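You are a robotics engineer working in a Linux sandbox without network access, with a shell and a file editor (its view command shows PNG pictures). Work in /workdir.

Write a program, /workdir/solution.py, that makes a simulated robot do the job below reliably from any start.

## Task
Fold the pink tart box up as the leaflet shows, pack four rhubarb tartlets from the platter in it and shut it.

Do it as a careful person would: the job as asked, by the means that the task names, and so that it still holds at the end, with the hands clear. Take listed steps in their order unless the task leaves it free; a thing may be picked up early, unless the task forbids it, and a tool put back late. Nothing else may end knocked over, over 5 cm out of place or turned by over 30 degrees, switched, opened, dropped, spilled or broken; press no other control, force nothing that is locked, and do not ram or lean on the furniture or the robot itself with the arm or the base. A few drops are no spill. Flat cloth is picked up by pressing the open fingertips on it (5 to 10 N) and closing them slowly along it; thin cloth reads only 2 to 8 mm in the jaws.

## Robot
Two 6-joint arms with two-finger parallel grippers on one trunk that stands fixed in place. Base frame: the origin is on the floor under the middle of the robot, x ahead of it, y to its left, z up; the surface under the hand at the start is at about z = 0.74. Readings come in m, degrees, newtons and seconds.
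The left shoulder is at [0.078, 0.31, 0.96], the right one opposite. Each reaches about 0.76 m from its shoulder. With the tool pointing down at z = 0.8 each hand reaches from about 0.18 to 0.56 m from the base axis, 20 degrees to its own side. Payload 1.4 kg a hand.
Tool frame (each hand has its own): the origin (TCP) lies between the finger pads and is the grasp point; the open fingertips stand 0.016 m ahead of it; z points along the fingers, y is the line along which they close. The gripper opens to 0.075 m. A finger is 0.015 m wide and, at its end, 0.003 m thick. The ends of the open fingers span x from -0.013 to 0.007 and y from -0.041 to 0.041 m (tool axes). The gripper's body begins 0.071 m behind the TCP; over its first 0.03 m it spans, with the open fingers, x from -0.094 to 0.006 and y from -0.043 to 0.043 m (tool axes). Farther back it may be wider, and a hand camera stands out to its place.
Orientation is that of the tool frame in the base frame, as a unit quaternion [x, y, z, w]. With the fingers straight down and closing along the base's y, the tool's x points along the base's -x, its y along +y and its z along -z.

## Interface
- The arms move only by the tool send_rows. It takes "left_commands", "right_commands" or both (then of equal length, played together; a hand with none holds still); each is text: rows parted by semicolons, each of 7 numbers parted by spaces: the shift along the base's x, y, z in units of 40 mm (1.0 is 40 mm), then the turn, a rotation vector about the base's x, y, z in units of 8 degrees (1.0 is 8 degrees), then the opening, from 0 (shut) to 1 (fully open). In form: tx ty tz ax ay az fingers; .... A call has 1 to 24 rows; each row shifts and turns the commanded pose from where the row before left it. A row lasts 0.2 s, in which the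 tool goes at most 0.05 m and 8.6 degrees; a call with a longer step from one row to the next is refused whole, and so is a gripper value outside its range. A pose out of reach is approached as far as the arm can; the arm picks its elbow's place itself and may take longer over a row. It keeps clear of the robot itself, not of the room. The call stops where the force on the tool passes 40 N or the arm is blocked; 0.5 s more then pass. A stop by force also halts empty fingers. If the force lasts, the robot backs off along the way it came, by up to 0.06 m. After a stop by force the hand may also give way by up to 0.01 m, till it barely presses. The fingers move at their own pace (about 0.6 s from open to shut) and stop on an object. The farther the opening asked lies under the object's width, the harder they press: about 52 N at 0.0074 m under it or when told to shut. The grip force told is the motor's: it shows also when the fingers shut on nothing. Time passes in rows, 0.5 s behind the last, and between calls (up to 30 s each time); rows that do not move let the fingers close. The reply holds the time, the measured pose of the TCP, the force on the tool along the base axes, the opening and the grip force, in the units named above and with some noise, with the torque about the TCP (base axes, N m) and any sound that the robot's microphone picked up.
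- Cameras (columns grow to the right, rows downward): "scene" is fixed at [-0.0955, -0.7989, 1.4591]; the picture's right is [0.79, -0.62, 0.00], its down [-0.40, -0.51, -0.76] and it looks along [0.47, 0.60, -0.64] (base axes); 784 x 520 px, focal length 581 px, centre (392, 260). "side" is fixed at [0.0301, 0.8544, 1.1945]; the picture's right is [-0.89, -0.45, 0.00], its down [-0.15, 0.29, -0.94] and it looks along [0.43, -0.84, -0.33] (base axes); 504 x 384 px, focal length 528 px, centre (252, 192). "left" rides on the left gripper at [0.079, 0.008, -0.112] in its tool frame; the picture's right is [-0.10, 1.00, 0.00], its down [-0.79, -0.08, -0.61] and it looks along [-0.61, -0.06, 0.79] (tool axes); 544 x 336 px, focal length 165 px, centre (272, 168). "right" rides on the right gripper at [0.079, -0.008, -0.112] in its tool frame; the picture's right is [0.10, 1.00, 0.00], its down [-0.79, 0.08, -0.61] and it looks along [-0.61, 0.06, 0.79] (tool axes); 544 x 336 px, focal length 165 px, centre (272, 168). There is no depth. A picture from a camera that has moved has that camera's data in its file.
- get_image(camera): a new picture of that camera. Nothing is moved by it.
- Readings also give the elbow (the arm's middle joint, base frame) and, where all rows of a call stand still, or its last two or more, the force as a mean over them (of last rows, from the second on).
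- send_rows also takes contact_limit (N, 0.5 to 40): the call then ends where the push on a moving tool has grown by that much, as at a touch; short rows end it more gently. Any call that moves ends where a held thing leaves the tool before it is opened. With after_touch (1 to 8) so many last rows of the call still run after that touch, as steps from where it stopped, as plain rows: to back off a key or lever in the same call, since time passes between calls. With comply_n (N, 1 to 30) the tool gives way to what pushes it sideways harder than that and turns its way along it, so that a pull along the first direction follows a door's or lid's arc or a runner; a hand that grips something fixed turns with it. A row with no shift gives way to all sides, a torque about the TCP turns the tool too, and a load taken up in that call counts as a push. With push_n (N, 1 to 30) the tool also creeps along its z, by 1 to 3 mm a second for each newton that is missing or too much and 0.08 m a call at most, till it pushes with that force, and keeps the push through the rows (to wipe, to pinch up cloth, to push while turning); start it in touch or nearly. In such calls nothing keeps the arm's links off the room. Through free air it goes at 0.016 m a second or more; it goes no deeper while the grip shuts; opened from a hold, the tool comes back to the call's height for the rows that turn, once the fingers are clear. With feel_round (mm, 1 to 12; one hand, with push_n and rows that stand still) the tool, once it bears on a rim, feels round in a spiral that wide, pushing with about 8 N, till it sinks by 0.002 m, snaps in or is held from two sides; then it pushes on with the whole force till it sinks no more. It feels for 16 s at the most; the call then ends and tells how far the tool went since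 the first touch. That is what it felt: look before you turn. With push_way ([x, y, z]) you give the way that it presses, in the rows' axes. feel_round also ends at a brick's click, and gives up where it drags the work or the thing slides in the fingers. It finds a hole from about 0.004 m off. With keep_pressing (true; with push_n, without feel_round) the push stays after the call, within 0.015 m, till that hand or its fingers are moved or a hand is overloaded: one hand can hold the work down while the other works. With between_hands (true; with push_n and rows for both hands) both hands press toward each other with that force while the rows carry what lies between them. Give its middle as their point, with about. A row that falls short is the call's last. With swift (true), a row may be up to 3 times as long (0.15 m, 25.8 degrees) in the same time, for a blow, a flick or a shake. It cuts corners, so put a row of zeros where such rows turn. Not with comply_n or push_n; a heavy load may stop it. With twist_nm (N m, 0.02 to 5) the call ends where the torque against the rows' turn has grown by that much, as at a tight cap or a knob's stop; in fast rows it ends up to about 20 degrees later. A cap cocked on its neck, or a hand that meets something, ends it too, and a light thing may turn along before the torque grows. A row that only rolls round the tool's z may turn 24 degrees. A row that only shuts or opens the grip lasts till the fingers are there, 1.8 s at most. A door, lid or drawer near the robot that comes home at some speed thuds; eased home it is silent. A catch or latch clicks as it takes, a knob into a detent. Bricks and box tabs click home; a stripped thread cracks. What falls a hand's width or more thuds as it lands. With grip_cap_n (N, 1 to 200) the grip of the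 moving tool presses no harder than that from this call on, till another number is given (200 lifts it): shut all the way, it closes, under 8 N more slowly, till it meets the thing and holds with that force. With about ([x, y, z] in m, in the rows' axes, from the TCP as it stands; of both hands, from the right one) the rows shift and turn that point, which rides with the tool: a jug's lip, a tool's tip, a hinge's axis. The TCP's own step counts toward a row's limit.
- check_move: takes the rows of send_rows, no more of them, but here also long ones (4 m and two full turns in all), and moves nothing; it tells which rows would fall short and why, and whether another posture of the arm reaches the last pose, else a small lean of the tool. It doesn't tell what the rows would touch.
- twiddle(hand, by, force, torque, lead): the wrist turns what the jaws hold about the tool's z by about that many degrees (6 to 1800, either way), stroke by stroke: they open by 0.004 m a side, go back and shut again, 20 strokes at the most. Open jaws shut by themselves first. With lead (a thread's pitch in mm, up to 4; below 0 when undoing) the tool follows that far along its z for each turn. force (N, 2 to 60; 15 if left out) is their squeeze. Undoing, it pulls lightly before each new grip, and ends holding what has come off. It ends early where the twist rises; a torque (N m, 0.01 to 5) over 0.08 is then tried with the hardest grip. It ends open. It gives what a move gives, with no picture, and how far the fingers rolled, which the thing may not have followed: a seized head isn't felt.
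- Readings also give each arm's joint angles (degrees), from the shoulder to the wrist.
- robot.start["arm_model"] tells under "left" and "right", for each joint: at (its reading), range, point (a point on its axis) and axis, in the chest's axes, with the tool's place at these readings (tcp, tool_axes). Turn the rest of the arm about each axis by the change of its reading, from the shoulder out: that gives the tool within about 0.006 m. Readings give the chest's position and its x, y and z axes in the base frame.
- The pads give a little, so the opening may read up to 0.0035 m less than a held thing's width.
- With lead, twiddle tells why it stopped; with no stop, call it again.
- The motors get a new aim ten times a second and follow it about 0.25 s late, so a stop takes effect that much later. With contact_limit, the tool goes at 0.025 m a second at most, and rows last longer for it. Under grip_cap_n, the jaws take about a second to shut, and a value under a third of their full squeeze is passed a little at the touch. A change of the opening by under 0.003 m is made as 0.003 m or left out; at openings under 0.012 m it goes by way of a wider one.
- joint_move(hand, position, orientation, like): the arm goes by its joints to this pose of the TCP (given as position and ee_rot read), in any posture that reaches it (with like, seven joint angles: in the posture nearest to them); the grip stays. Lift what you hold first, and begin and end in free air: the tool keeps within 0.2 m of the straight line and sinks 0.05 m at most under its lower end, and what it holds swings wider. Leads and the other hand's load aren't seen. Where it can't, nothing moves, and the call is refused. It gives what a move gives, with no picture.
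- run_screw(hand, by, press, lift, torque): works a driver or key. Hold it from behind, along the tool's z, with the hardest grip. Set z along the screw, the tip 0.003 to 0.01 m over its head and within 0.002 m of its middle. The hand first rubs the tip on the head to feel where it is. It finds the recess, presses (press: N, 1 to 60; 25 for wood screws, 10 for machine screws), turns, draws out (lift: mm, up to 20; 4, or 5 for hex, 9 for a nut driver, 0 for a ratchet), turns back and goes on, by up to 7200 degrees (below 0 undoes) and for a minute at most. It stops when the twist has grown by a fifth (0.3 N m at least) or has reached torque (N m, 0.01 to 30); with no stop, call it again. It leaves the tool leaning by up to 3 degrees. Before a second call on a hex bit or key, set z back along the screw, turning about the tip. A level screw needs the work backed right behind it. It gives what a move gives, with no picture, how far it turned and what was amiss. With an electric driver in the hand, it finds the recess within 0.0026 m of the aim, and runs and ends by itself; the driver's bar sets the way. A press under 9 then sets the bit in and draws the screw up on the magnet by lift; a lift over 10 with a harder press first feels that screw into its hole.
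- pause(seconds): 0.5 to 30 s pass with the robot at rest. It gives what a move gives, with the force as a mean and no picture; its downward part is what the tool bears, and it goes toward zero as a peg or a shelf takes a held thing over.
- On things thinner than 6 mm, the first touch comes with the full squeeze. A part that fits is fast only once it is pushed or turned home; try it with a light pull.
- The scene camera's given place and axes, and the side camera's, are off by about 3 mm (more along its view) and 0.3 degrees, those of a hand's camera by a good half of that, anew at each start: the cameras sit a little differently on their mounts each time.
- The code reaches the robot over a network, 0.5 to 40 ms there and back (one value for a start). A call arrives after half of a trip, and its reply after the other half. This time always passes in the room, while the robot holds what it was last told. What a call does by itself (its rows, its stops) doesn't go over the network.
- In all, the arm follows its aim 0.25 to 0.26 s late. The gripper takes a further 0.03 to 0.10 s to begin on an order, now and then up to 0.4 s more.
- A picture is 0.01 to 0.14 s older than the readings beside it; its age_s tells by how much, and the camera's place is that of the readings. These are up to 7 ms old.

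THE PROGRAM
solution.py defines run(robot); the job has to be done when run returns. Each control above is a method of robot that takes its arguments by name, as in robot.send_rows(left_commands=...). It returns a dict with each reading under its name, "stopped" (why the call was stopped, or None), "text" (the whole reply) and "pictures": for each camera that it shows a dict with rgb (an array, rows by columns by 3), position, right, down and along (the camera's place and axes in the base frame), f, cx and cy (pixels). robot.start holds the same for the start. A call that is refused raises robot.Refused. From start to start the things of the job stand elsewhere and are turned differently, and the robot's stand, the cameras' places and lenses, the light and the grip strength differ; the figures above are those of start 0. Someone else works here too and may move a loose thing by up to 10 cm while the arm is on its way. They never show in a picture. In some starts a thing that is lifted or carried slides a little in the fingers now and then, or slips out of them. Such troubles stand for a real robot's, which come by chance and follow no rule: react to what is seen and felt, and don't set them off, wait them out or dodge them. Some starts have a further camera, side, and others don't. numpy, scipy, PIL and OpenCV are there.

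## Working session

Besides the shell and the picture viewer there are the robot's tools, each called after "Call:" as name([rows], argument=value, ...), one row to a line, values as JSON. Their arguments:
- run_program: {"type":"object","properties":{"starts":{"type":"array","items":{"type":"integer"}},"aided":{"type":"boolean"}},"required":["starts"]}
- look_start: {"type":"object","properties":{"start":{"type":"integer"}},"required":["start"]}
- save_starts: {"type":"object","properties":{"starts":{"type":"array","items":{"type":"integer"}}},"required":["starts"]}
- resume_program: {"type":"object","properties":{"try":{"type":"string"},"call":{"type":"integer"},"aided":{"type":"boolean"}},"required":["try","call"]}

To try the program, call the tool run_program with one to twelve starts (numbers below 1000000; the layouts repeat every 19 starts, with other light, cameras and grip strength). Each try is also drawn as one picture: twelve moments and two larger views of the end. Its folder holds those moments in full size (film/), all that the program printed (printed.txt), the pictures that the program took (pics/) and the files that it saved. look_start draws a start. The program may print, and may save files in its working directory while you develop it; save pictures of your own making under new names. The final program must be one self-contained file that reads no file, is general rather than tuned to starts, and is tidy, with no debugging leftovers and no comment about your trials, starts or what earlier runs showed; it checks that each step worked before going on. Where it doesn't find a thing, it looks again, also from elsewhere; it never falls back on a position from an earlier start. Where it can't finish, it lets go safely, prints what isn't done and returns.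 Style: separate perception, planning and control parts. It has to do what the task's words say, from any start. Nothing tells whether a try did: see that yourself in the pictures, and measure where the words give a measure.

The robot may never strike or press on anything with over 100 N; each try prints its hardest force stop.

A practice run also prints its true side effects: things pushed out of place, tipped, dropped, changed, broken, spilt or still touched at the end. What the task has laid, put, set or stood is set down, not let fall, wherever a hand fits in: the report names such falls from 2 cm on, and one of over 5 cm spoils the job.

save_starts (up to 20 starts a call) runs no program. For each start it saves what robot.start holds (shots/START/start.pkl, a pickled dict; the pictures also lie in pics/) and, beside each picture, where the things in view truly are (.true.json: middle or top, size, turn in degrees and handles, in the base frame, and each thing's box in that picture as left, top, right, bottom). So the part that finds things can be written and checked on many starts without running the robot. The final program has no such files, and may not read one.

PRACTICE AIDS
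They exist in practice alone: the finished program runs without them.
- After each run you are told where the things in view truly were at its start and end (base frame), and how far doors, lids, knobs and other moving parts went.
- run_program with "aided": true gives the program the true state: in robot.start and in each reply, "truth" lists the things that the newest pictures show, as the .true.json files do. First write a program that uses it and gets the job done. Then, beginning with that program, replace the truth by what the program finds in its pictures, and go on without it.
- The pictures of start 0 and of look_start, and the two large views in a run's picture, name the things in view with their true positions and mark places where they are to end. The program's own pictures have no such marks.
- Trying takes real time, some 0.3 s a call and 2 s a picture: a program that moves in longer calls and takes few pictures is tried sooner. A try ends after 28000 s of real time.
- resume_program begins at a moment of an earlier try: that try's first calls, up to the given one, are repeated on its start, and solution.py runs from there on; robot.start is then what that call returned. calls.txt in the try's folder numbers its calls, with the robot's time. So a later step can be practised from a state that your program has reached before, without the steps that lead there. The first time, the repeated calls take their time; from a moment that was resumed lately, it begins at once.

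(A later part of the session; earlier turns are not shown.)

```bash
cd /workdir && cat src/e_plan2.py
```

```text
BITE, GAPE = 0.024, 0.032
RAISED = 15  # degrees from which a finger gets under a panel
PINCH_PUSH, PIN_PUSH, FLATTEN_PUSH = 26, 24, 15


def hinge_grips(name, leans=(12, 24), places=(0, 0.025, -0.025)):
    """Tool rotations and hinge points from which a panel with a level hinge is worked."""
    panel = ROLL if name == "inner" else PANELS[name]
    return [Stroke(side, 0.3 * (lean / leans[-1]) ** 2 + 2 * abs(along),
                   [n for n in NAMES if name in lineage(n)] + lineage(name), name=name, panel=panel,
                   rotation=turn_deg(panel.outward, lean) @ upright_tool(flip * panel.outward),
                   hinge=panel.pivot + along * np.abs(panel.axis))
            for side, flip, lean, along in itertools.product(
                SIDES, (1, -1), [0, *leans, *np.negative(leans)], places)]


def pinch_pose(stroke, tilt, width, inset):
    """The inner fingertip stands on the card, `inset` inside a panel's hinge."""
    panel = stroke.panel
    return tool_at(turn_deg(panel.axis, tilt) @ stroke.rotation,
                   stroke.hinge - inset * panel.outward + CARD / 2 * Z,
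                   fingertip(stroke.rotation, width, -panel.outward))


def outer_pose(stroke, tilt, width, out, up=-CARD / 2):
    """The outer fingertip is `out` beyond a panel's hinge and `up` above it."""
    panel = stroke.panel
    return tool_at(turn_deg(panel.axis, tilt) @ stroke.rotation,
                   stroke.hinge + out * panel.outward + up * Z,
                   fingertip(stroke.rotation, width, panel.outward))


def span_poses(stroke, tips):
    """Tool poses and openings for pairs of inner and outer fingertip places (out, up)."""
    inner, outer = np.swapaxes(tips, 0, 1)
    out, up = (outer - inner).T
    widths, tilts = np.hypot(out, up), np.degrees(np.arctan2(up, out))
    return np.array([outer_pose(stroke, *row) for row in np.c_[tilts, widths, outer]]), widths


def on_face(degrees, radius):
    """A point (out from the hinge, up) on the outer face of a panel."""
    return (radius * heading(degrees) + CARD / 2 * heading(degrees - 90))[:2]


def clasp_pose(stroke, degrees, bite=BITE, tilt=0.0):
    """Tool pose and opening with a raised panel's rim `bite` up the outer finger and the
    inner fingertip on its face."""
    panel, slant = stroke.panel, np.radians(degrees - tilt)
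    rim = apply(about(stroke.hinge, panel.axis, degrees),
                stroke.hinge + panel.depth * panel.outward - CARD / 2 * Z)
    width = (bite * np.cos(slant) + CARD) / np.sin(slant)
    on_tool = fingertip(stroke.rotation, width, panel.outward) - bite * Z
    return tool_at(turn_deg(panel.axis, tilt) @ stroke.rotation, rim, on_tool), width


def face_pose(stroke, degrees):
    """The jaws hold a panel flat between them."""
    return clasp_pose(stroke, degrees, BITE, degrees - 90)[0]


def pinch_step(angles, name):
    """Pinch a flat panel up and clasp it. Less tilt has to do while no wall stands to slide the box by."""
    strokes, fixed = [], max(angles["near"], angles["far"]) < RAISED
    for less in (0, 7, 13) if fixed else (0,):
        for stroke in hinge_grips(name):
            stroke.tilt, stroke.cost = (48 if name == "inner" else 36) - less, stroke.cost + less / 10
            down = outer_pose(stroke, -4, FULL_OPEN, stroke.panel.depth + 0.009)
            strokes.append(stroke.through(
                [shifted(down, 0.07 * Z), down, outer_pose(stroke, 0, 0.04, stroke.panel.depth),
                 pinch_pose(stroke, stroke.tilt, 0.05, 0), face_pose(stroke, 90)],
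                [FULL_OPEN, FULL_OPEN, 0.04, 0.06, 0.03], [0, PINCH_PUSH, PINCH_PUSH, PINCH_PUSH, 0]))
    return Step(angles, strokes)


def crease_step(angles, name, degrees):
    """Clasp a raised panel and bend it past upright."""
    strokes = hinge_grips(name)
    for stroke in strokes:
        stroke.degrees, stroke.back = degrees, max(82, rest_angle(degrees) + 4)
        down, back = clasp_pose(stroke, 35)[0], face_pose(stroke, stroke.back)
        stroke.through([shifted(down, 0.07 * Z), down, face_pose(stroke, degrees), back, backed(back, 0.06)],
                       [FULL_OPEN, FULL_OPEN, 0, 0.03, 0.03])
    return Step(angles, strokes)


def flatten_step(angles, name, degrees):
    """One fingertip holds the card down while the other lays a standing panel over on it."""
    strokes = hinge_grips(name)
    depth = PANELS[name].depth
    inner = np.array([-depth - 0.004, CARD / 2])
    outers = [inner + FULL_OPEN * heading(tilt)[:2] for tilt in (4, 12)]
    outers += [on_face(*point) for point in np.linspace((90, 0.55 * depth), (degrees, 0.7 * depth), 8)]
    for stroke in strokes:
        stroke.degrees = degrees
        stroke.way, stroke.widths = span_poses(stroke, [(inner, outer) for outer in outers])
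        stroke.through([shifted(stroke.way[0], 0.07 * Z), *stroke.way[[0, 5, -1]]],
                       stroke.widths[[0, 0, 5, -1]], [0] + [FLATTEN_PUSH] * 3)
    return Step(angles, strokes)


def hold_strokes(name, degrees, places=(0, 0.05, -0.05)):
    """Take a standing panel by its faces."""
    strokes = hinge_grips(name, (20, 40), places)
    for stroke in strokes:
        grip = face_pose(stroke, degrees)
        stroke.through([backed(grip, 0.06), grip], [GAPE, 0.01])
    return strokes


def pin_strokes(spots):
    """The shut fingertips hold card down on the table."""
    strokes = []
    for side, spot, yaw, lean in itertools.product(SIDES, spots, range(-90, 91, 30), (0, 25, 50)):
        rotation = leaning(yaw, lean)
        down = tool_at(rotation, (*spot, CARD / 2), fingertip(rotation))
        strokes.append(Stroke(side, 0.004 * lean, kind="pin").through(
            [shifted(down, 0.075 * Z), down], 0, [0, PIN_PUSH]))
    return strokes


def ear_seat(wall, degrees, angles):
    """The spot on a back ear's upper edge on which a fingertip holds its side wall."""
    ear = f"{wall} back ear"
    return apply(panel_frames({wall: degrees, ear: angles[ear]})[ear], 0.13 * PANELS[wall].outward - 0.135 * Y)


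def straddle_strokes(angles):
    """The open fingertips stand on both back ears, which keeps both side walls upright."""
    near, far = (ear_seat(wall, 92, angles) for wall in ("near", "far"))
    strokes = []
    for side, flip, lean in itertools.product(SIDES, (1, -1), (8, 16, 24)):
        rotation = turn_deg(X, lean) @ upright_tool(flip * unit((far - near) * (1, 1, 0)))
        down = tool_at(rotation, (near + far) / 2)
        strokes.append(Stroke(side, lean / 60, ["near back ear", "far back ear"], kind="straddle").through(
            [shifted(down, 0.06 * Z), down], FULL_OPEN, [0, 18]))
    return strokes


def ear_pose(stroke, degrees):
    return panel_frames({stroke.wall: stroke.upright, stroke.name: degrees})[stroke.name] @ stroke.grip


def ear_step(angles, name):
    """Take an ear from above by its faces and twist it in."""
    ear, strokes = PANELS[name], []
    wall = PANELS[ear.parent]
    spot = wall.pivot + 0.03 * wall.outward + (EAR_Y + 0.04) * ear.outward
    locked = angles["front"] > 80
    for side, flip, upright, lean, degrees in itertools.product(
            SIDES, (1, -1), (89,) if locked else (86, 80), (0, 12, -12), (159,) if locked else (159, 146, 130)):
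        rotation = np.array([np.cross(flip * Z, -wall.outward), flip * Z, -wall.outward]).T
        stroke = Stroke(side, abs(lean) / 60 + (159 - degrees) / 40, lineage(name), name=name,
                        wall=ear.parent, upright=upright, degrees=degrees,
                        grip=tool_at(turn_deg(Z, lean) @ rotation, spot, (-0.008, 0, TIP)))
        tools = [ear_pose(stroke, a) for a in np.linspace(max(angles[name], -12), degrees, 5)]
        strokes.append(stroke.through([backed(tools[0], 0.05), *tools, backed(tools[2], 0.06)], 0.03))
    other = "far" if ear.parent == "near" else "near"
    places = [0.055] + [0.12] * bool(angles[f"{other} front ear"] < 8)
    return Step(angles, strokes, tray_holds(angles) if locked else hold_strokes(other, angles[other] + 3, places)
                + hold_strokes("inner", slope_of("inner", angles) + 3, (0, 0.06, -0.06)))


# Angles of the front wall and of the roll on it while the hand that holds the roll lifts both.
FRONT_LIFT = [(0, 68), (14, 70), (28, 64), (40, 54), (20, 60)]
# Ways of the outer fingertip (tilt, distance out from the hinge, height): from under the
# front wall till that stands, and from behind the half-raised wall till that stands.
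FRONT_SHOVE = [(-45, 0.085, 0.08), (-45, 0.07, 0.003), (-45, 0.039, 0.005), (-45, 0.034, 0.02),
               (-45, 0.0, 0.04), (-45, 0.04, 0.04), (-45, 0.085, 0.08)]
FRONT_PUSH = [(-52, 0.09, 0.07), (-52, 0.038, 0.02), (-52, 0.002, 0.036)]
# The inner fingertip strokes the inner wall in and down, which draws the top strip over:
# its distance out from the hinge, its height, and the height of the outer fingertip.
FRONT_ROLL = [(-0.023, 0.072, 0.037), (-0.025, 0.06, 0.036), (-0.027, 0.049, 0.034),
              (-0.029, 0.033, 0.027), (-0.022, 0.015, 0.015), (-0.011, 0.009, 0.009)]


def lift_step(angles):
    """Lift the front wall by the inner wall and push it upright from below."""
    strokes, front = hinge_grips("inner", (15, 30), (0,)), PANELS["front"]
    for stroke in strokes:
        lift = [about(front.pivot, front.axis, wall) @ face_pose(stroke, roll) for wall, roll in FRONT_LIFT]
        stroke.lift = np.array([backed(lift[0], 0.05), *lift, backed(lift[-1], 0.05)])
        stroke.panel, stroke.hinge = front, front.pivot
        stroke.shove = np.array([outer_pose(stroke, tilt, FULL_OPEN, *at) for tilt, *at in FRONT_SHOVE])
        stroke.through([*stroke.lift, *stroke.shove], 0.05)
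    return Step(angles, strokes, pin_strokes([(0, -0.03)]))


def roll_step(angles):
    """Push the front wall upright, roll the inner wall in and press it home with the palm."""
    strokes = []
    for stroke in hinge_grips("front", (12, 20), (0.045, -0.045, 0.03, -0.03)):
        if stroke.rotation[0, 0] * stroke.hinge[0] < 0:
            continue
        stroke.shove = np.array([outer_pose(stroke, tilt, FULL_OPEN, *at) for tilt, *at in FRONT_PUSH])
        stroke.roll, stroke.widths = span_poses(stroke, [((out, up), on_face(90, height)) for out, up, height in FRONT_ROLL])
        upright = upright_tool(stroke.rotation[:, 1])
        stroke.seat = np.array([
            tool_at(upright @ turn_deg(Y, lean), stroke.hinge - 0.0035 * Y + height * Z, (-0.011, 0, TIP))
            for lean, height in ((10, 0.012), (18, 0.012), (25, 0.012))])
        stroke.away = np.array([stroke.seat[1], backed(stroke.seat[0], 0.06)])
        stroke.touches += ["near front ear", "far front ear", "near", "far"]
        strokes.append(stroke.through([*stroke.shove, *stroke.roll, *stroke.seat, *stroke.away], 0.05))
    return Step(angles, strokes, straddle_strokes(angles))


# Degrees of the lid's way: at the first the back wall stands, at the second the hands change over.
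LID_UP, LID_HANDED = 104, 150


def lid_angles(degrees):
    """The back wall rises first, then the lid goes over; 180 degrees is shut."""
    back = np.interp(degrees, (0, 25, LID_UP), (0, 25, 90))
    return {"back": back, "lid": degrees - back}


def lid_frame(degrees):
    return panel_frames(lid_angles(degrees))["lid"]


def tray_holds(angles):
    """Grips on the locked walls that leave the lid room to go past upright."""
    sides = [stroke for wall in ("near", "far") for stroke in hold_strokes(wall, 88, (0.05, 0.072))]
    fronts = hold_strokes("front", 90)
    for stroke in fronts:
        stroke.through([shifted(tool, -0.0035 * Y) for tool in stroke.tools], stroke.width).cost += 0.6
    return clear_of_card(sides + fronts, {**angles, **lid_angles(LID_UP + 10)})


# Angles of the back wall and the lid while the hand on the flap lifts both.
BACK_LIFT = [(0, 0), (8, 8), (20, 12), (36, 12), (52, 12), (66, 12), (46, 6), (26, 0)]


def back_step(angles):
    """Lift the lid by its flap, which bends the back wall up."""
    strokes = hinge_grips("flap", (15, 30, 45), (0, -0.04))
    for stroke in strokes:
        grip = face_pose(stroke, angles["flap"] + 5)
        tools = [panel_frames({"back": back, "lid": lid})["lid"] @ grip for back, lid in BACK_LIFT]
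        stroke.through([backed(tools[0], 0.06), *tools, backed(tools[-1], 0.06)], 0.04)
    return Step(angles, strokes, tray_holds(angles))


def lid_pose(stroke, degrees):
    """The shut fingers touch the outside of the lid, and slide toward its hinge as it goes down."""
    lid, over = lid_frame(degrees), np.interp(degrees, (LID_UP, LID_HANDED), (0, 1))
    lean = np.interp(degrees, (70, LID_HANDED), (stroke.lean, 35))
    rotation = leaning(stroke.yaw + 35 * over, lean) @ turn_deg(Z, stroke.roll)
    tool = tool_at(rotation, apply(lid, (0.03 * over - 0.056, 0.07 * over + 0.03 - FLAP_Y, -CARD / 2)))
    centres, radii = gripper_centres(inverse(lid) @ tool, 0.0), GRIPPER[:, 3]
    beside = np.maximum(PANELS["lid"].outside_by(centres), 0)
    above = beside < radii
    depth = (centres[above, 2] + np.sqrt(radii[above] ** 2 - beside[above] ** 2)).max() + CARD / 2
    return shifted(tool, -depth * lid[:3, 2])


def lid_step(angles, degrees=LID_HANDED):
    """Push the back wall upright and the lid on over the box."""
    strokes, start = [], slope_of("lid", angles) - 3
    for yaw, lean, roll in itertools.product((-20, 0, 20, 40), (50, 60, 70), (70, 90)):
        stroke = Stroke("right", abs(yaw - 10) / 100 + abs(lean - 60) / 100, NAMES, yaw=yaw, lean=lean, roll=roll)
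        tools = [lid_pose(stroke, a) for a in np.linspace(start, degrees, 8)]
        strokes.append(stroke.through([backed(tools[0], 0.06), *tools], 0.0))
    if degrees <= LID_UP:
        return Step(angles, strokes, tray_holds(angles))
    return Step(angles, strokes, clear_of_card(stop_strokes("left", -0.045, 1), {**angles, **lid_angles(degrees + 5)}))


def stop_strokes(side, x, end):
    """The shut fingertips stand against the front wall (end 1) or the back wall (end -1)."""
    strokes = []
    for yaw, lean, roll in itertools.product((45, 65, 90), (25, 40, 55), (0, 30, 60, 90)):
        tool = tool_at(leaning(-end * yaw, lean) @ turn_deg(Z, -end * roll), (x, end * END_Y, 0.033))
        centres = gripper_centres(tool, 0.0)
        beyond = END_Y + CARD / 2 - (end * centres[:, 1] - GRIPPER[:, 3])[centres[:, 2] < WALL].min()
        tool = shifted(tool, end * beyond * Y)
        strokes.append(Stroke(side, abs(lean - 45) / 100, ["front", "back"], kind="stop").through(
            [shifted(tool, (0, end * 0.065, 0.04)), shifted(tool, end * 0.012 * Y), tool], 0.0))
    return strokes


# One fingertip keeps the lid down while the other folds the flap in behind the front wall:
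# degrees of the lid's way and of the flap, and how far from its hinge the flap is touched.
TUCK = [(160, 52, 0.033), (160, 72, 0.032), (160, 90, 0.031), (161, 107, 0.03),
        (166, 107, 0.028), (171, 105, 0.023)]


def tuck_step(angles):
    """Tuck the flap in and press the lid shut."""
    def point(degrees, flap=0, beyond=-0.028):
        frame = panel_frames({**lid_angles(degrees), "flap": flap})["flap"]
        return apply(frame, (0, -FLAP_Y - beyond, -CARD / 2))[1:] - (END_Y, 0)

    def spanning(degrees, tilt, width):
        return point(degrees), point(degrees) + width * heading(tilt)[:2]

    tips = [spanning(LID_HANDED, -20, FULL_OPEN), spanning(160, -20, FULL_OPEN), spanning(160, -6, FULL_OPEN),
            *[(point(at[0]), point(*at)) for at in TUCK],
            spanning(173, -20, 0.04), spanning(175, -11, 0.055), spanning(180, -11, 0.06)]
    strokes = [stroke for stroke in hinge_grips("front", (15, 30), (0, -0.025)) if stroke.side == "left"]
    for stroke in strokes:
        stroke.way, stroke.widths = span_poses(stroke, tips)
        stroke.touches = NAMES
        stroke.through([backed(stroke.way[0], 0.04), *stroke.way], [FULL_OPEN, *stroke.widths])
    return Step({**angles, **lid_angles(160)}, strokes, stop_strokes("right", 0, -1))


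# Places of the tartlets on the floor of the box, the back row first.
SPOTS = np.array([(x, y - 0.002, CARD / 2) for y in (-0.035, 0.035) for x in (0.035, -0.035)])
ON_SPOT = 0.015
GRASPS = list(itertools.product(SIDES, (0, 12, 24, 34, 44)))
TART_OPENING, CARRY_HEIGHT = 0.065, 0.068


def tart_step(angles, spot, others, opening, grasps=GRASPS):
    """Bring the pads to the rim of a tartlet on a spot (box frame), with some hands and leans."""
    strokes, frames = [], panel_frames(angles)
    for (side, lean), yaw in itertools.product(grasps, range(-180, 180, 15)):
        down = tool_at(leaning(yaw, lean), spot + 0.021 * Z, (-0.003, 0, 0.005))
        centres = gripper_centres(down, opening)
        room = np.minimum(box_distance(centres, frames, NAMES[1:]), tart_distance(centres, others))
        room = (room - GRIPPER[:, 3]).min()
        if room > 0.002:
            stroke = Stroke(side, lean / 100 - 60 * min(room, 0.008), kind="pick", yaw=yaw, lean=lean)
            strokes.append(stroke.through([shifted(down, (CARRY_HEIGHT - spot[2]) * Z), down], opening))
    return Step(angles, strokes)


def lookout_step(angles, spot, sides=SIDES):
    """Hold a hand's camera so that it sees a spot (box frame) past the fingers."""
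    strokes = []
    for side, yaw, lean, distance in itertools.product(sides, range(-180, 180, 20), (0, 20, 40), (0.3, 0.4)):
        rotation = leaning(yaw, lean)
        tool = tool_at(rotation, spot - distance * leaning(yaw, lean + 15)[:, 2], camera_mount(side)[:3, 3])
        room = (box_distance(gripper_centres(tool, FULL_OPEN), panel_frames(angles)) - GRIPPER[:, 3]).min()
        if room > 0.05:
            strokes.append(Stroke(side, lean / 100 + 3 * distance).through([tool]))
    return Step(angles, strokes)
```

```bash
cd /workdir && cat src/f_control.py src/g_moves.py
```

```text
# =====================================================================================
# Control
# =====================================================================================

ROW_TIME = 0.2
WRIST_DELAY = np.array([0, 0, 0, 0.1, 0.1, 0.1])


class Hand:
    """One arm: its readings, its aim, and how far friction keeps each joint from its aim."""

    def __init__(self, side, tracker, reply):
        self.side, self.tracker, self.model = side, tracker, tracker.arms[side]
        self.motors, self.direction = None, np.zeros(6)
        self.read(reply)
        self.aim = self.motors.copy()
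        self.lead = np.zeros(6)
        self.friction = np.radians([[0.27, 1.45, 0.95, 1.0, 0.95, 0.8]] * 2)
        self.opening = self.width
        self.goal = self.q
        self.holding = None
        self.adrift = False
        self.extra = np.zeros(6)

    def read(self, reply):
        side = self.side
        motors = np.radians(reply[f"{side}_joint angles"])[Arm.JOINTS]
        tool, jac = self.model.jacobian(motors)
        rest = np.array(reply[f"{side}_position"]) - tool[:3, 3]
        motors += jac[:3].T @ np.linalg.solve(jac[:3] @ jac[:3].T + 0.04 * np.eye(3), rest)
        if self.motors is not None:
            change = motors - self.motors
            change[np.abs(change) < np.radians(0.12)] = 0
            self.direction = np.clip(self.direction + change / np.radians(0.2), -1, 1)
            self.tracker.arm_moved(side, change)
        self.motors = motors
        self.width = reply[f"{side}_gripper_width"]
        self.squeeze = reply[f"{side}_grasp_force"]

    @property
    def arm(self):
        return self.tracker.arm(self.side)

    @property
    def q(self):
        return self.motors + self.tracker.joint_error(self.side, self.motors, self.direction)

    @property
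    def pose(self):
        return self.arm.forward(self.q)

    @property
    def target(self):
        return self.arm.forward(self.goal)

    def lag(self, tool):
        """How far the fingertips are from those of a tool pose."""
        return length(apply(self.pose, TIPS) - apply(tool, TIPS))

    def aims(self, path, pushes=None, at=TIPS):
        """Motor aims that make the arm follow true joint angles and push with given forces."""
        result, before = [], self.goal
        for k, q in enumerate(path):
            change, before = q - before, q
            moving = np.abs(change) > np.radians(0.04)
            self.lead = np.where(moving, np.sign(change), self.lead)
            push = np.zeros(3) if pushes is None else pushes[k]
            lead, load = self.lead * (length(push) < 8), self.arm.strain(q, push, at)
            drag = np.where(lead > 0, self.friction[0], self.friction[1]) * lead
            ahead = (path[k + 1] - q) / ROW_TIME * WRIST_DELAY if k + 1 < len(path) else 0
            result.append(q - self.tracker.joint_error(self.side, q, lead) + drag + load + ahead)
        self.goal = path[-1]
        return result

    def learn_friction(self):
        """After a free move, the distance of each joint from its aim is its friction."""
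        lag = (self.aim - self.motors) * self.lead
        for j in np.flatnonzero(self.lead * self.direction > 0.5):
            row = 0 if self.lead[j] > 0 else 1
            self.friction[row, j] += 0.4 * (np.clip(lag[j], -0.003, 0.045) - self.friction[row, j])

    def rows(self, aims, openings):
        rows = []
        for aim, opening in zip(aims, openings):
            step = difference(self.model.forward(self.aim), self.model.forward(aim))
            values = [*step[:3] / 0.04, *np.degrees(step[3:]) / 8, min(1, opening / FULL_OPEN)]
            rows.append(" ".join(f"{v:.5f}" for v in values))
            self.aim, self.opening = aim, opening
        return ";".join(rows)


class Rig:
    """Both arms and the cameras."""

    def __init__(self, robot):
        self.robot = robot
        start = robot.start
        chest = pose(np.array(start["chest axes"]).T, np.round(start["chest position"], 3))
        self.tracker = Tracker({s: Arm(start["arm_model"][s], chest) for s in SIDES})
        self.hands = {side: Hand(side, self.tracker, start) for side in SIDES}
        self.reply, self.heard = start, ""

    def take(self, reply):
        self.reply = reply
        self.heard += reply.get("heard") or ""
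        for hand in self.hands.values():
            hand.read(reply)

    def picture(self, name, data=None):
        data = data or self.robot.get_image(camera=name)["pictures"][name]
        picture = Picture(data)
        picture.name = name
        picture.joints = {s: (h.motors.copy(), h.direction.copy()) for s, h in self.hands.items()}
        picture.widths = {s: h.width for s, h in self.hands.items()}
        return self.masked(picture)

    def masked(self, picture):
        """Mark the robot, as it stands now, in a picture."""
        centres, radii = map(np.concatenate, zip(*(h.arm.balls(h.q, h.width) for h in self.hands.values())))
        picture.hide(centres, radii + 0.003, self.tracker.camera(picture)[0])
        return picture

    def send(self, hand, aims, opening=None, tries=3, **options):
        """Send motor aims, one a row; long steps are split. False if the arm was stopped."""
        openings = np.broadcast_to(hand.opening if opening is None else opening, len(aims))
        steps, before = [], hand.aim
        for aim, width in zip(aims, openings):
            aim = np.clip(aim, hand.model.low + 0.005, hand.model.high - 0.005)
            step = difference(hand.model.forward(before), hand.model.forward(aim))
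            count = 1 + int(max(np.linalg.norm(step[:3]) / 0.048, np.linalg.norm(step[3:]) / 0.145))
            steps += [(before + (aim - before) * (i + 1) / count, width) for i in range(count)]
            before = aim
        for first in range(0, len(steps), 24):
            rows = hand.rows(*zip(*steps[first:first + 24]))
            self.take(self.robot.send_rows(**{f"{hand.side}_commands": rows}, **options))
            stop = self.reply["stopped"] or ""
            if stop or "out of reach" in self.reply["text"]:
                hand.aim, hand.goal = hand.motors.copy(), hand.q
                other = self.other(hand)
                if stop:
                    hand.adrift = other.adrift = True
                    kept, other.aim = other.aim, other.motors.copy()
                    if other.holding and tries:
                        self.send(other, [kept], tries=0)
                row = re.search(r"row (\d+)", stop)
                if row and tries > 1 and "force" not in stop:
                    left = steps[first + int(row[1]) - ("held thing" in stop):]
                    return bool(left) and self.send(hand, *zip(*left), tries - 1, **options)
                return False
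        return True

    def anchor(self, hand):
        """After a stop the commanded pose is not known; a joint move sets it anew."""
        tool = hand.model.forward(hand.motors)
        hand.aim, hand.adrift = hand.motors.copy(), False
        self.take(self.robot.joint_move(
            hand=hand.side, position=tool[:3, 3].tolist(),
            orientation=Rotation.from_matrix(tool[:3, :3]).as_quat().tolist(),
            like=np.insert(np.degrees(hand.motors), 2, 0).tolist()))
        hand.goal = hand.q

    def follow(self, hand, path, opening=None, pushes=None, rest=0, firmly=False, at=TIPS, **options):
        if not firmly:
            hand.extra = np.zeros(6)
        aims = [aim + hand.extra for aim in hand.aims(path, pushes, at)]
        openings = list(np.broadcast_to(hand.opening if opening is None else opening, len(aims)))
        done = self.send(hand, aims + aims[-1:] * rest, openings + openings[-1:] * rest, **options)
        hand.goal = path[-1] if done else hand.q
        return done

    def settle(self, hand, goal, tolerance=0.0018, tries=4):
        """Work the fingertips in free air up to a pose; the sticky big joints move least."""
        for _ in range(tries):
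            hand.learn_friction()
            tool, jac = hand.arm.jacobian(hand.q)
            error = apply(goal, TIP * Z) - apply(tool, TIP * Z)
            if np.linalg.norm(error) < tolerance:
                break
            hand.goal = hand.q
            if np.linalg.norm(error) > 0.007:
                target = hand.arm.solve(goal)[0]
            else:
                ease = np.array([0.3, 0, 0.6, 1, 1, 0])
                step = ease * (jac[:3].T @ np.linalg.solve(
                    jac[:3] * ease @ jac[:3].T + 3e-4 * np.eye(3), error))
                target = hand.q + step * (np.abs(step) > np.radians(0.08))
            self.nudge(hand, target - hand.q)
        hand.goal = hand.q

    def nudge(self, hand, change):
        lead = np.where(change != 0, np.sign(change), hand.lead)
        fresh = hand.motors + change + np.where(lead > 0, *hand.friction) * lead
        self.send(hand, [np.where(change != 0, fresh, hand.aim)] * 2)
        hand.lead = lead

    def glide(self, hand, tools, opening=None, push=None, step=0.01, degrees=6.0, **options):
        """Straight lines through poses, with one opening and push for all or one for each."""
        tools = np.reshape(tools, (-1, 4, 4))
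        pushes = np.broadcast_to(0.0 if push is None else push, (len(tools), 3))
        legs = [line(a, b, step, degrees) for a, b in zip([hand.target, *tools], tools)]
        before = [hand.target, *itertools.chain(*legs)][-2]
        last = difference(before, tools[-1])
        if length(last[:3]) + 0.18 * length(last[3:]) > 0.008:
            legs[-1][-1:] = [moved(before, share * last) for share in (0.55, 0.85, 1)]
        counts = [len(leg) for leg in legs]
        path, margin = hand.arm.solve(np.concatenate(legs))
        if margin.min() < -12:
            raise Stuck(f"the {hand.side} hand does not reach")
        path = np.clip(path, hand.arm.low, hand.arm.high)
        if np.ndim(opening):
            before = [hand.opening, *opening]
            opening = np.concatenate([np.linspace(a, b, n + 1)[1:] * (b > 0)
                                      for a, b, n in zip(before, opening, counts)])
        return self.follow(hand, path, opening, np.repeat(pushes, counts, 0), **options)

    def insist(self, hand, tool, opening=None, push=None, most=14, tolerance=0.004, tries=2):
        """Reach a pose against a springy load by aiming beyond it, with `most` newtons."""
        for _ in range(tries):
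            if not self.glide(hand, tool, opening, push, firmly=True):
                return False
            hand.extra = hand.extra + hand.goal - hand.q
            jacobian = hand.arm.jacobian(hand.q)[1]
            force = np.linalg.lstsq(jacobian[:3].T, hand.extra * Arm.STIFFNESS, rcond=None)[0]
            hand.extra *= min(1, most / (length(force) + 1e-9))
            if length(apply(hand.pose, TIP * Z) - apply(tool, TIP * Z)) < tolerance:
                return True
        return False

    def grip(self, hand, opening, rows=2, **options):
        return self.send(hand, [hand.aim] * rows, opening, **options)

    def wait(self, seconds):
        self.take(self.robot.pause(seconds=seconds))

    def other(self, hand):
        return self.hands[SIDES[1 - SIDES.index(hand.side)]]


SET_TIME = 3.5  # seconds that a crease takes to set


class Moves:
    """Free travel, and the small motions that the steps are made of."""

    def __init__(self, rig, eyes, planner):
        self.rig, self.eyes, self.planner, self.tracker = rig, eyes, planner, rig.tracker
        self.stroke = None

    def travel(self, hand, tool, opening=None):
        other = self.rig.other(hand)
        if hand.adrift:
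            self.rig.anchor(hand)
        end, margin = hand.arm.solve(tool)
        if margin < -2:
            raise Stuck(f"the {hand.side} hand does not reach")
        width = max(hand.width, opening or 0)
        stops = self.planner.route(hand.side, hand.goal, end, width, self.planner.standing(other))
        path = [q for a, b in zip([hand.goal, *stops], stops) for q in joint_path(hand.arm, a, b)]
        if not self.rig.follow(hand, path, opening):
            raise Stuck(f"the {hand.side} arm was stopped")

    def park(self, hand):
        outward = np.sign(hand.model.points[0, 1]) * 25
        spot = hand.model.points[0] + 0.24 * heading(outward) + 0.06 * Z
        if length(hand.pose[:3, 3] - spot) > 0.03:
            self.travel(hand, pose(turn_deg(Z, outward) @ DOWN, spot))

    def reach(self, stroke, opening=FULL_OPEN):
        """Bring a hand to the first pose of its stroke, with the other arm out of the way."""
        hand = self.rig.hands[stroke.side]
        other = self.rig.other(hand)
        balls = other.arm.balls(other.q, other.width)
        if not other.holding and gap(balls, self.planner.sweep(stroke, self.tracker.box)[0]) < 0.08:
            self.park(other)
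        self.travel(hand, self.tracker.box @ stroke.tools[0], opening)
        return hand

    def begin(self, stroke, opening=FULL_OPEN):
        """Reach for a stroke, and see from there that the box is still where it was."""
        self.stroke = stroke
        hand, before = self.reach(stroke, opening), self.tracker["place"]
        self.eyes.look(hand.side)
        if length((self.tracker["place"] - before) * (1, 1, 0.15)) > 0.02:
            raise Stuck("the box has been moved")
        return hand

    def see(self, hand, expected):
        """See whether the creases that a hand has worked on have come to rest as expected."""
        self.tracker.expect_creases(expected, 6)
        self.eyes.look(hand.side, *self.eyes.fixed)

    def lookouts(self, spot, sides=SIDES):
        """The strokes from which a hand can look at a spot on the table, best first."""
        box = self.tracker.box
        step = lookout_step(self.tracker.angles, apply(inverse(box), (*spot[:2], TABLE)), sides)
        return self.planner.ranked(step.strokes, box, spare=0.5)

    def press(self, hand, tool, force, sideways=0, tolerance=0.0025):
        """Set the fingertips down at a pose and lean on them."""
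        rig = self.rig
        rig.glide(hand, shifted(tool, 0.008 * Z), step=0.015)
        rig.settle(hand, shifted(tool, 0.007 * Z), tolerance)
        rig.glide(hand, shifted(tool, -0.003 * Z), step=0.006, grip_cap_n=200)
        if not rig.glide(hand, [hand.pose] * 3, push=[-0.45 * force * Z, -0.8 * force * Z, sideways - force * Z]):
            raise Stuck("the push was stopped")

    def let_off(self, hand):
        """Ease a push before lifting, so that the hand does not spring."""
        here, hand.holding = hand.pose, None
        self.rig.glide(hand, here, push=-3 * Z, rest=1)
        self.rig.glide(hand, [shifted(here, 0.006 * Z), shifted(here, 0.075 * Z)], step=0.02)

    def let_go(self, hand, opening=GAPE):
        """Open the jaws and draw the fingers back, toward the shoulder where the reach ends."""
        hand.holding, here = None, hand.target
        inward = unit((hand.model.points[0] - here[:3, 3]) * (1, 1, 0))
        ends = np.array([shifted(backed(here, 0.07), shift * inward) for shift in np.arange(0, 0.05, 0.005)])
        self.rig.glide(hand, [here, here, ends[np.minimum(hand.arm.solve(ends)[1], 0).argmax()]], opening, step=0.02)

    def seize(self, hand, tool):
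        """Take a panel by its faces."""
        self.rig.glide(hand, tool, step=0.015)
        if hand.lag(tool) > 0.012:
            raise Stuck("a finger has landed on the card")
        self.rig.grip(hand, 0.0, grip_cap_n=200)
        self.check_grip(hand)

    def check_grip(self, hand):
        """Jaws that have crept shut hold weakly; they grip in full when shut from a little open."""
        if hand.squeeze < 20:
            self.rig.send(hand, [hand.aim] * 4, [0.01, 0.01, 0, 0])
        if hand.width < 0.0008:
            raise Stuck("the jaws are empty")

    def carried(self, hand, grip):
        """The box has gone along with a hand that had the pose `grip` in the box frame."""
        rotation = hand.pose[:3, :3] @ grip[:3, :3].T
        rotation = turn(Z * np.arctan2(rotation[1, 0] - rotation[0, 1], rotation[0, 0] + rotation[1, 1]))
        self.box_at(pose(rotation, apply(hand.pose, TIPS) - rotation @ apply(grip, TIPS)))

    def box_at(self, box):
        self.tracker.expect_box([*box[:2, 3], np.arctan2(box[1, 0], box[0, 0])], 0.005)

    def clasp(self, hand, stroke, rest, degrees, force):
        """Shut the jaws on a slanting panel, which stands it up. Returns their way."""
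        rig, panel, box = self.rig, stroke.panel, self.tracker.box
        bite = min(BITE, panel.depth * np.sin(np.radians(rest)) - CARD)
        first = box @ clasp_pose(stroke, rest, bite)[0]
        rig.glide(hand, [shifted(hand.target, 0.008 * Z), shifted(first, 0.008 * Z), first], FULL_OPEN,
                  np.outer([0, 0, bite < BITE], -3 * Z), degrees=8)
        slants = np.linspace(1 / np.tan(np.radians(rest)), 1 / np.tan(np.radians(degrees)), 7)
        way = [clasp_pose(stroke, np.degrees(np.arctan2(1, slant)), bite) for slant in slants]
        tools, widths = map(np.array, zip(*way))
        rig.glide(hand, box @ tools, np.where(widths > 0.011, widths - 0.004, 0), -force * Z,
                  step=0.02, rest=1, grip_cap_n=200)
        self.check_grip(hand)
        self.carried(hand, tools[-1])
        return tools, widths

    def move_box(self, goal):
        """Slide the box toward a pose by one of its side walls."""
        planner, box, angles = self.planner, self.tracker.box, self.tracker.angles
        way = np.array(line(box, goal, 0.02, 6))
        strokes = [s for name in ("near", "far") if angles[name] >= RAISED for s in hold_strokes(name, 86)]
        strokes = planner.ranked(clear_of_card(strokes, angles), box)
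        reaches = [(np.minimum.accumulate(planner.rate(s, way)) > 0).sum() for s in strokes]
        if not any(reaches):
            raise Stuck("no hand can slide the box")
        stroke, goal = strokes[np.argmax(reaches)], way[max(reaches) - 1]
        self.park(self.rig.other(self.rig.hands[stroke.side]))
        if angles[stroke.name] < 70:
            hand = self.begin(stroke)
            self.clasp(hand, stroke, angles[stroke.name], 90, 2)
        else:
            hand = self.begin(stroke, GAPE)
            self.seize(hand, self.tracker.box @ face_pose(stroke, (angles[stroke.name] + 88) / 2))
        grip = inverse(self.tracker.box) @ hand.pose
        self.rig.glide(hand, [box @ grip for box in line(self.tracker.box, goal, 0.015, 4)], push=-2 * Z, step=0.04)
        self.carried(hand, grip)
        self.let_go(hand)
        self.see(hand, {stroke.name: max(angles[stroke.name], rest_angle(84))})

    def hold(self, stroke):
        """Steady the box by one of its panels, or by standing on it."""
        if stroke.kind == "straddle":
            return self.square_up(stroke)
        hand = self.begin(stroke, stroke.width[0])
        tool = self.tracker.box @ stroke.tools[1]
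        if stroke.kind == "pin":
            self.press(hand, tool, stroke.push[1], tolerance=0.005)
        elif stroke.kind == "stop":
            self.rig.glide(hand, self.tracker.box @ stroke.tools[1:], rest=1)
        else:
            self.seize(hand, tool)
            self.rig.glide(hand, tool, push=-2.5 * Z)
        hand.holding = stroke
        return hand

    def square_up(self, stroke):
        """One hand holds a side wall upright till the other stands on both back ears."""
        rig, planner, tracker = self.rig, self.planner, self.tracker
        grips = [s for wall in ("near", "far") for s in hold_strokes(wall, 91, (0.065, 0.04)) if s.side != stroke.side]
        grips = planner.ranked(clear_of_card(grips, tracker.angles), tracker.box, planner.sweep(stroke, tracker.box))
        if not grips:
            raise Stuck("no hand reaches a side wall")
        helper = self.hold(grips[0])
        tracker.expect_crease(grips[0].name, 90, 2)
        hand = self.begin(stroke)
        box, angles, loose = tracker.box, tracker.angles, "near" if grips[0].name == "far" else "far"
        tools = [box @ shifted(stroke.tools[1], ear_seat(loose, a, angles) - ear_seat(loose, 92, angles))
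                 for a in np.linspace(angles[loose], 92, 4)]
        rig.glide(hand, shifted(tools[0], 0.008 * Z), step=0.015)
        rig.settle(hand, shifted(tools[0], 0.007 * Z), 0.0025)
        rig.glide(hand, tools, push=-2 * Z, step=0.005, rest=1)
        rig.glide(hand, [hand.pose] * 2, push=np.outer((0.5, 1), -stroke.push[1] * Z))
        if hand.pose[2, 3] < tools[-1][2, 3] - 0.012:
            raise Stuck("the fingertips have missed the back ears")
        hand.holding = stroke
        tracker.expect_creases({"near": 91, "far": 91}, 2)
        self.let_go(helper)
        return hand

    def release(self):
        for hand in self.rig.hands.values():
            if hand.holding and hand.holding.push.any():
                self.let_off(hand)
            elif hand.holding:
                stroke, hand.holding = hand.holding, None
                away = hand.target @ inverse(stroke.tools[-1]) @ stroke.tools[0]
                self.rig.glide(hand, [hand.target] * 2 + [away], stroke.width[0], step=0.02)

    def withdraw(self):
        """Stop pushing, let go and back both hands out of the box, the working hand first."""
        rig, to_box, frames = self.rig, inverse(self.tracker.box), panel_frames(self.tracker.angles)
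        for hand in sorted(rig.hands.values(), key=lambda hand: bool(hand.holding)):
            tips = apply(to_box @ hand.pose, TIPS)
            if hand.holding or min(tips[2] - WALL, box_distance(tips, frames)) < 0.02:
                rig.follow(hand, [hand.q] * 2)
                self.let_go(hand, max(hand.width + 0.008, GAPE))
        for hand in rig.hands.values():
            if hand.adrift:
                rig.anchor(hand)

    def prepare(self, step, later=()):
        """Get the box to where a step can be done and have it steadied. Returns the stroke."""
        planner, tracker = self.planner, self.tracker
        for hand in self.rig.hands.values():
            if hand.holding and any(map(hand.holding.is_like, step.holders or [])):
                strokes = [s for s in step.strokes if s.side != hand.side]
                for stroke in planner.ranked(strokes, tracker.box, planner.standing(hand)):
                    return stroke
        self.release()
        for _ in range(4):
            choice = planner.choose(step, tracker.box, 0.1)
            if choice:
                if choice[1]:
                    self.hold(choice[1])
                return choice[0]
            later = list(later)
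            self.move_box(planner.best_place([step, *later]))
        raise Stuck("the hands do not reach")
```

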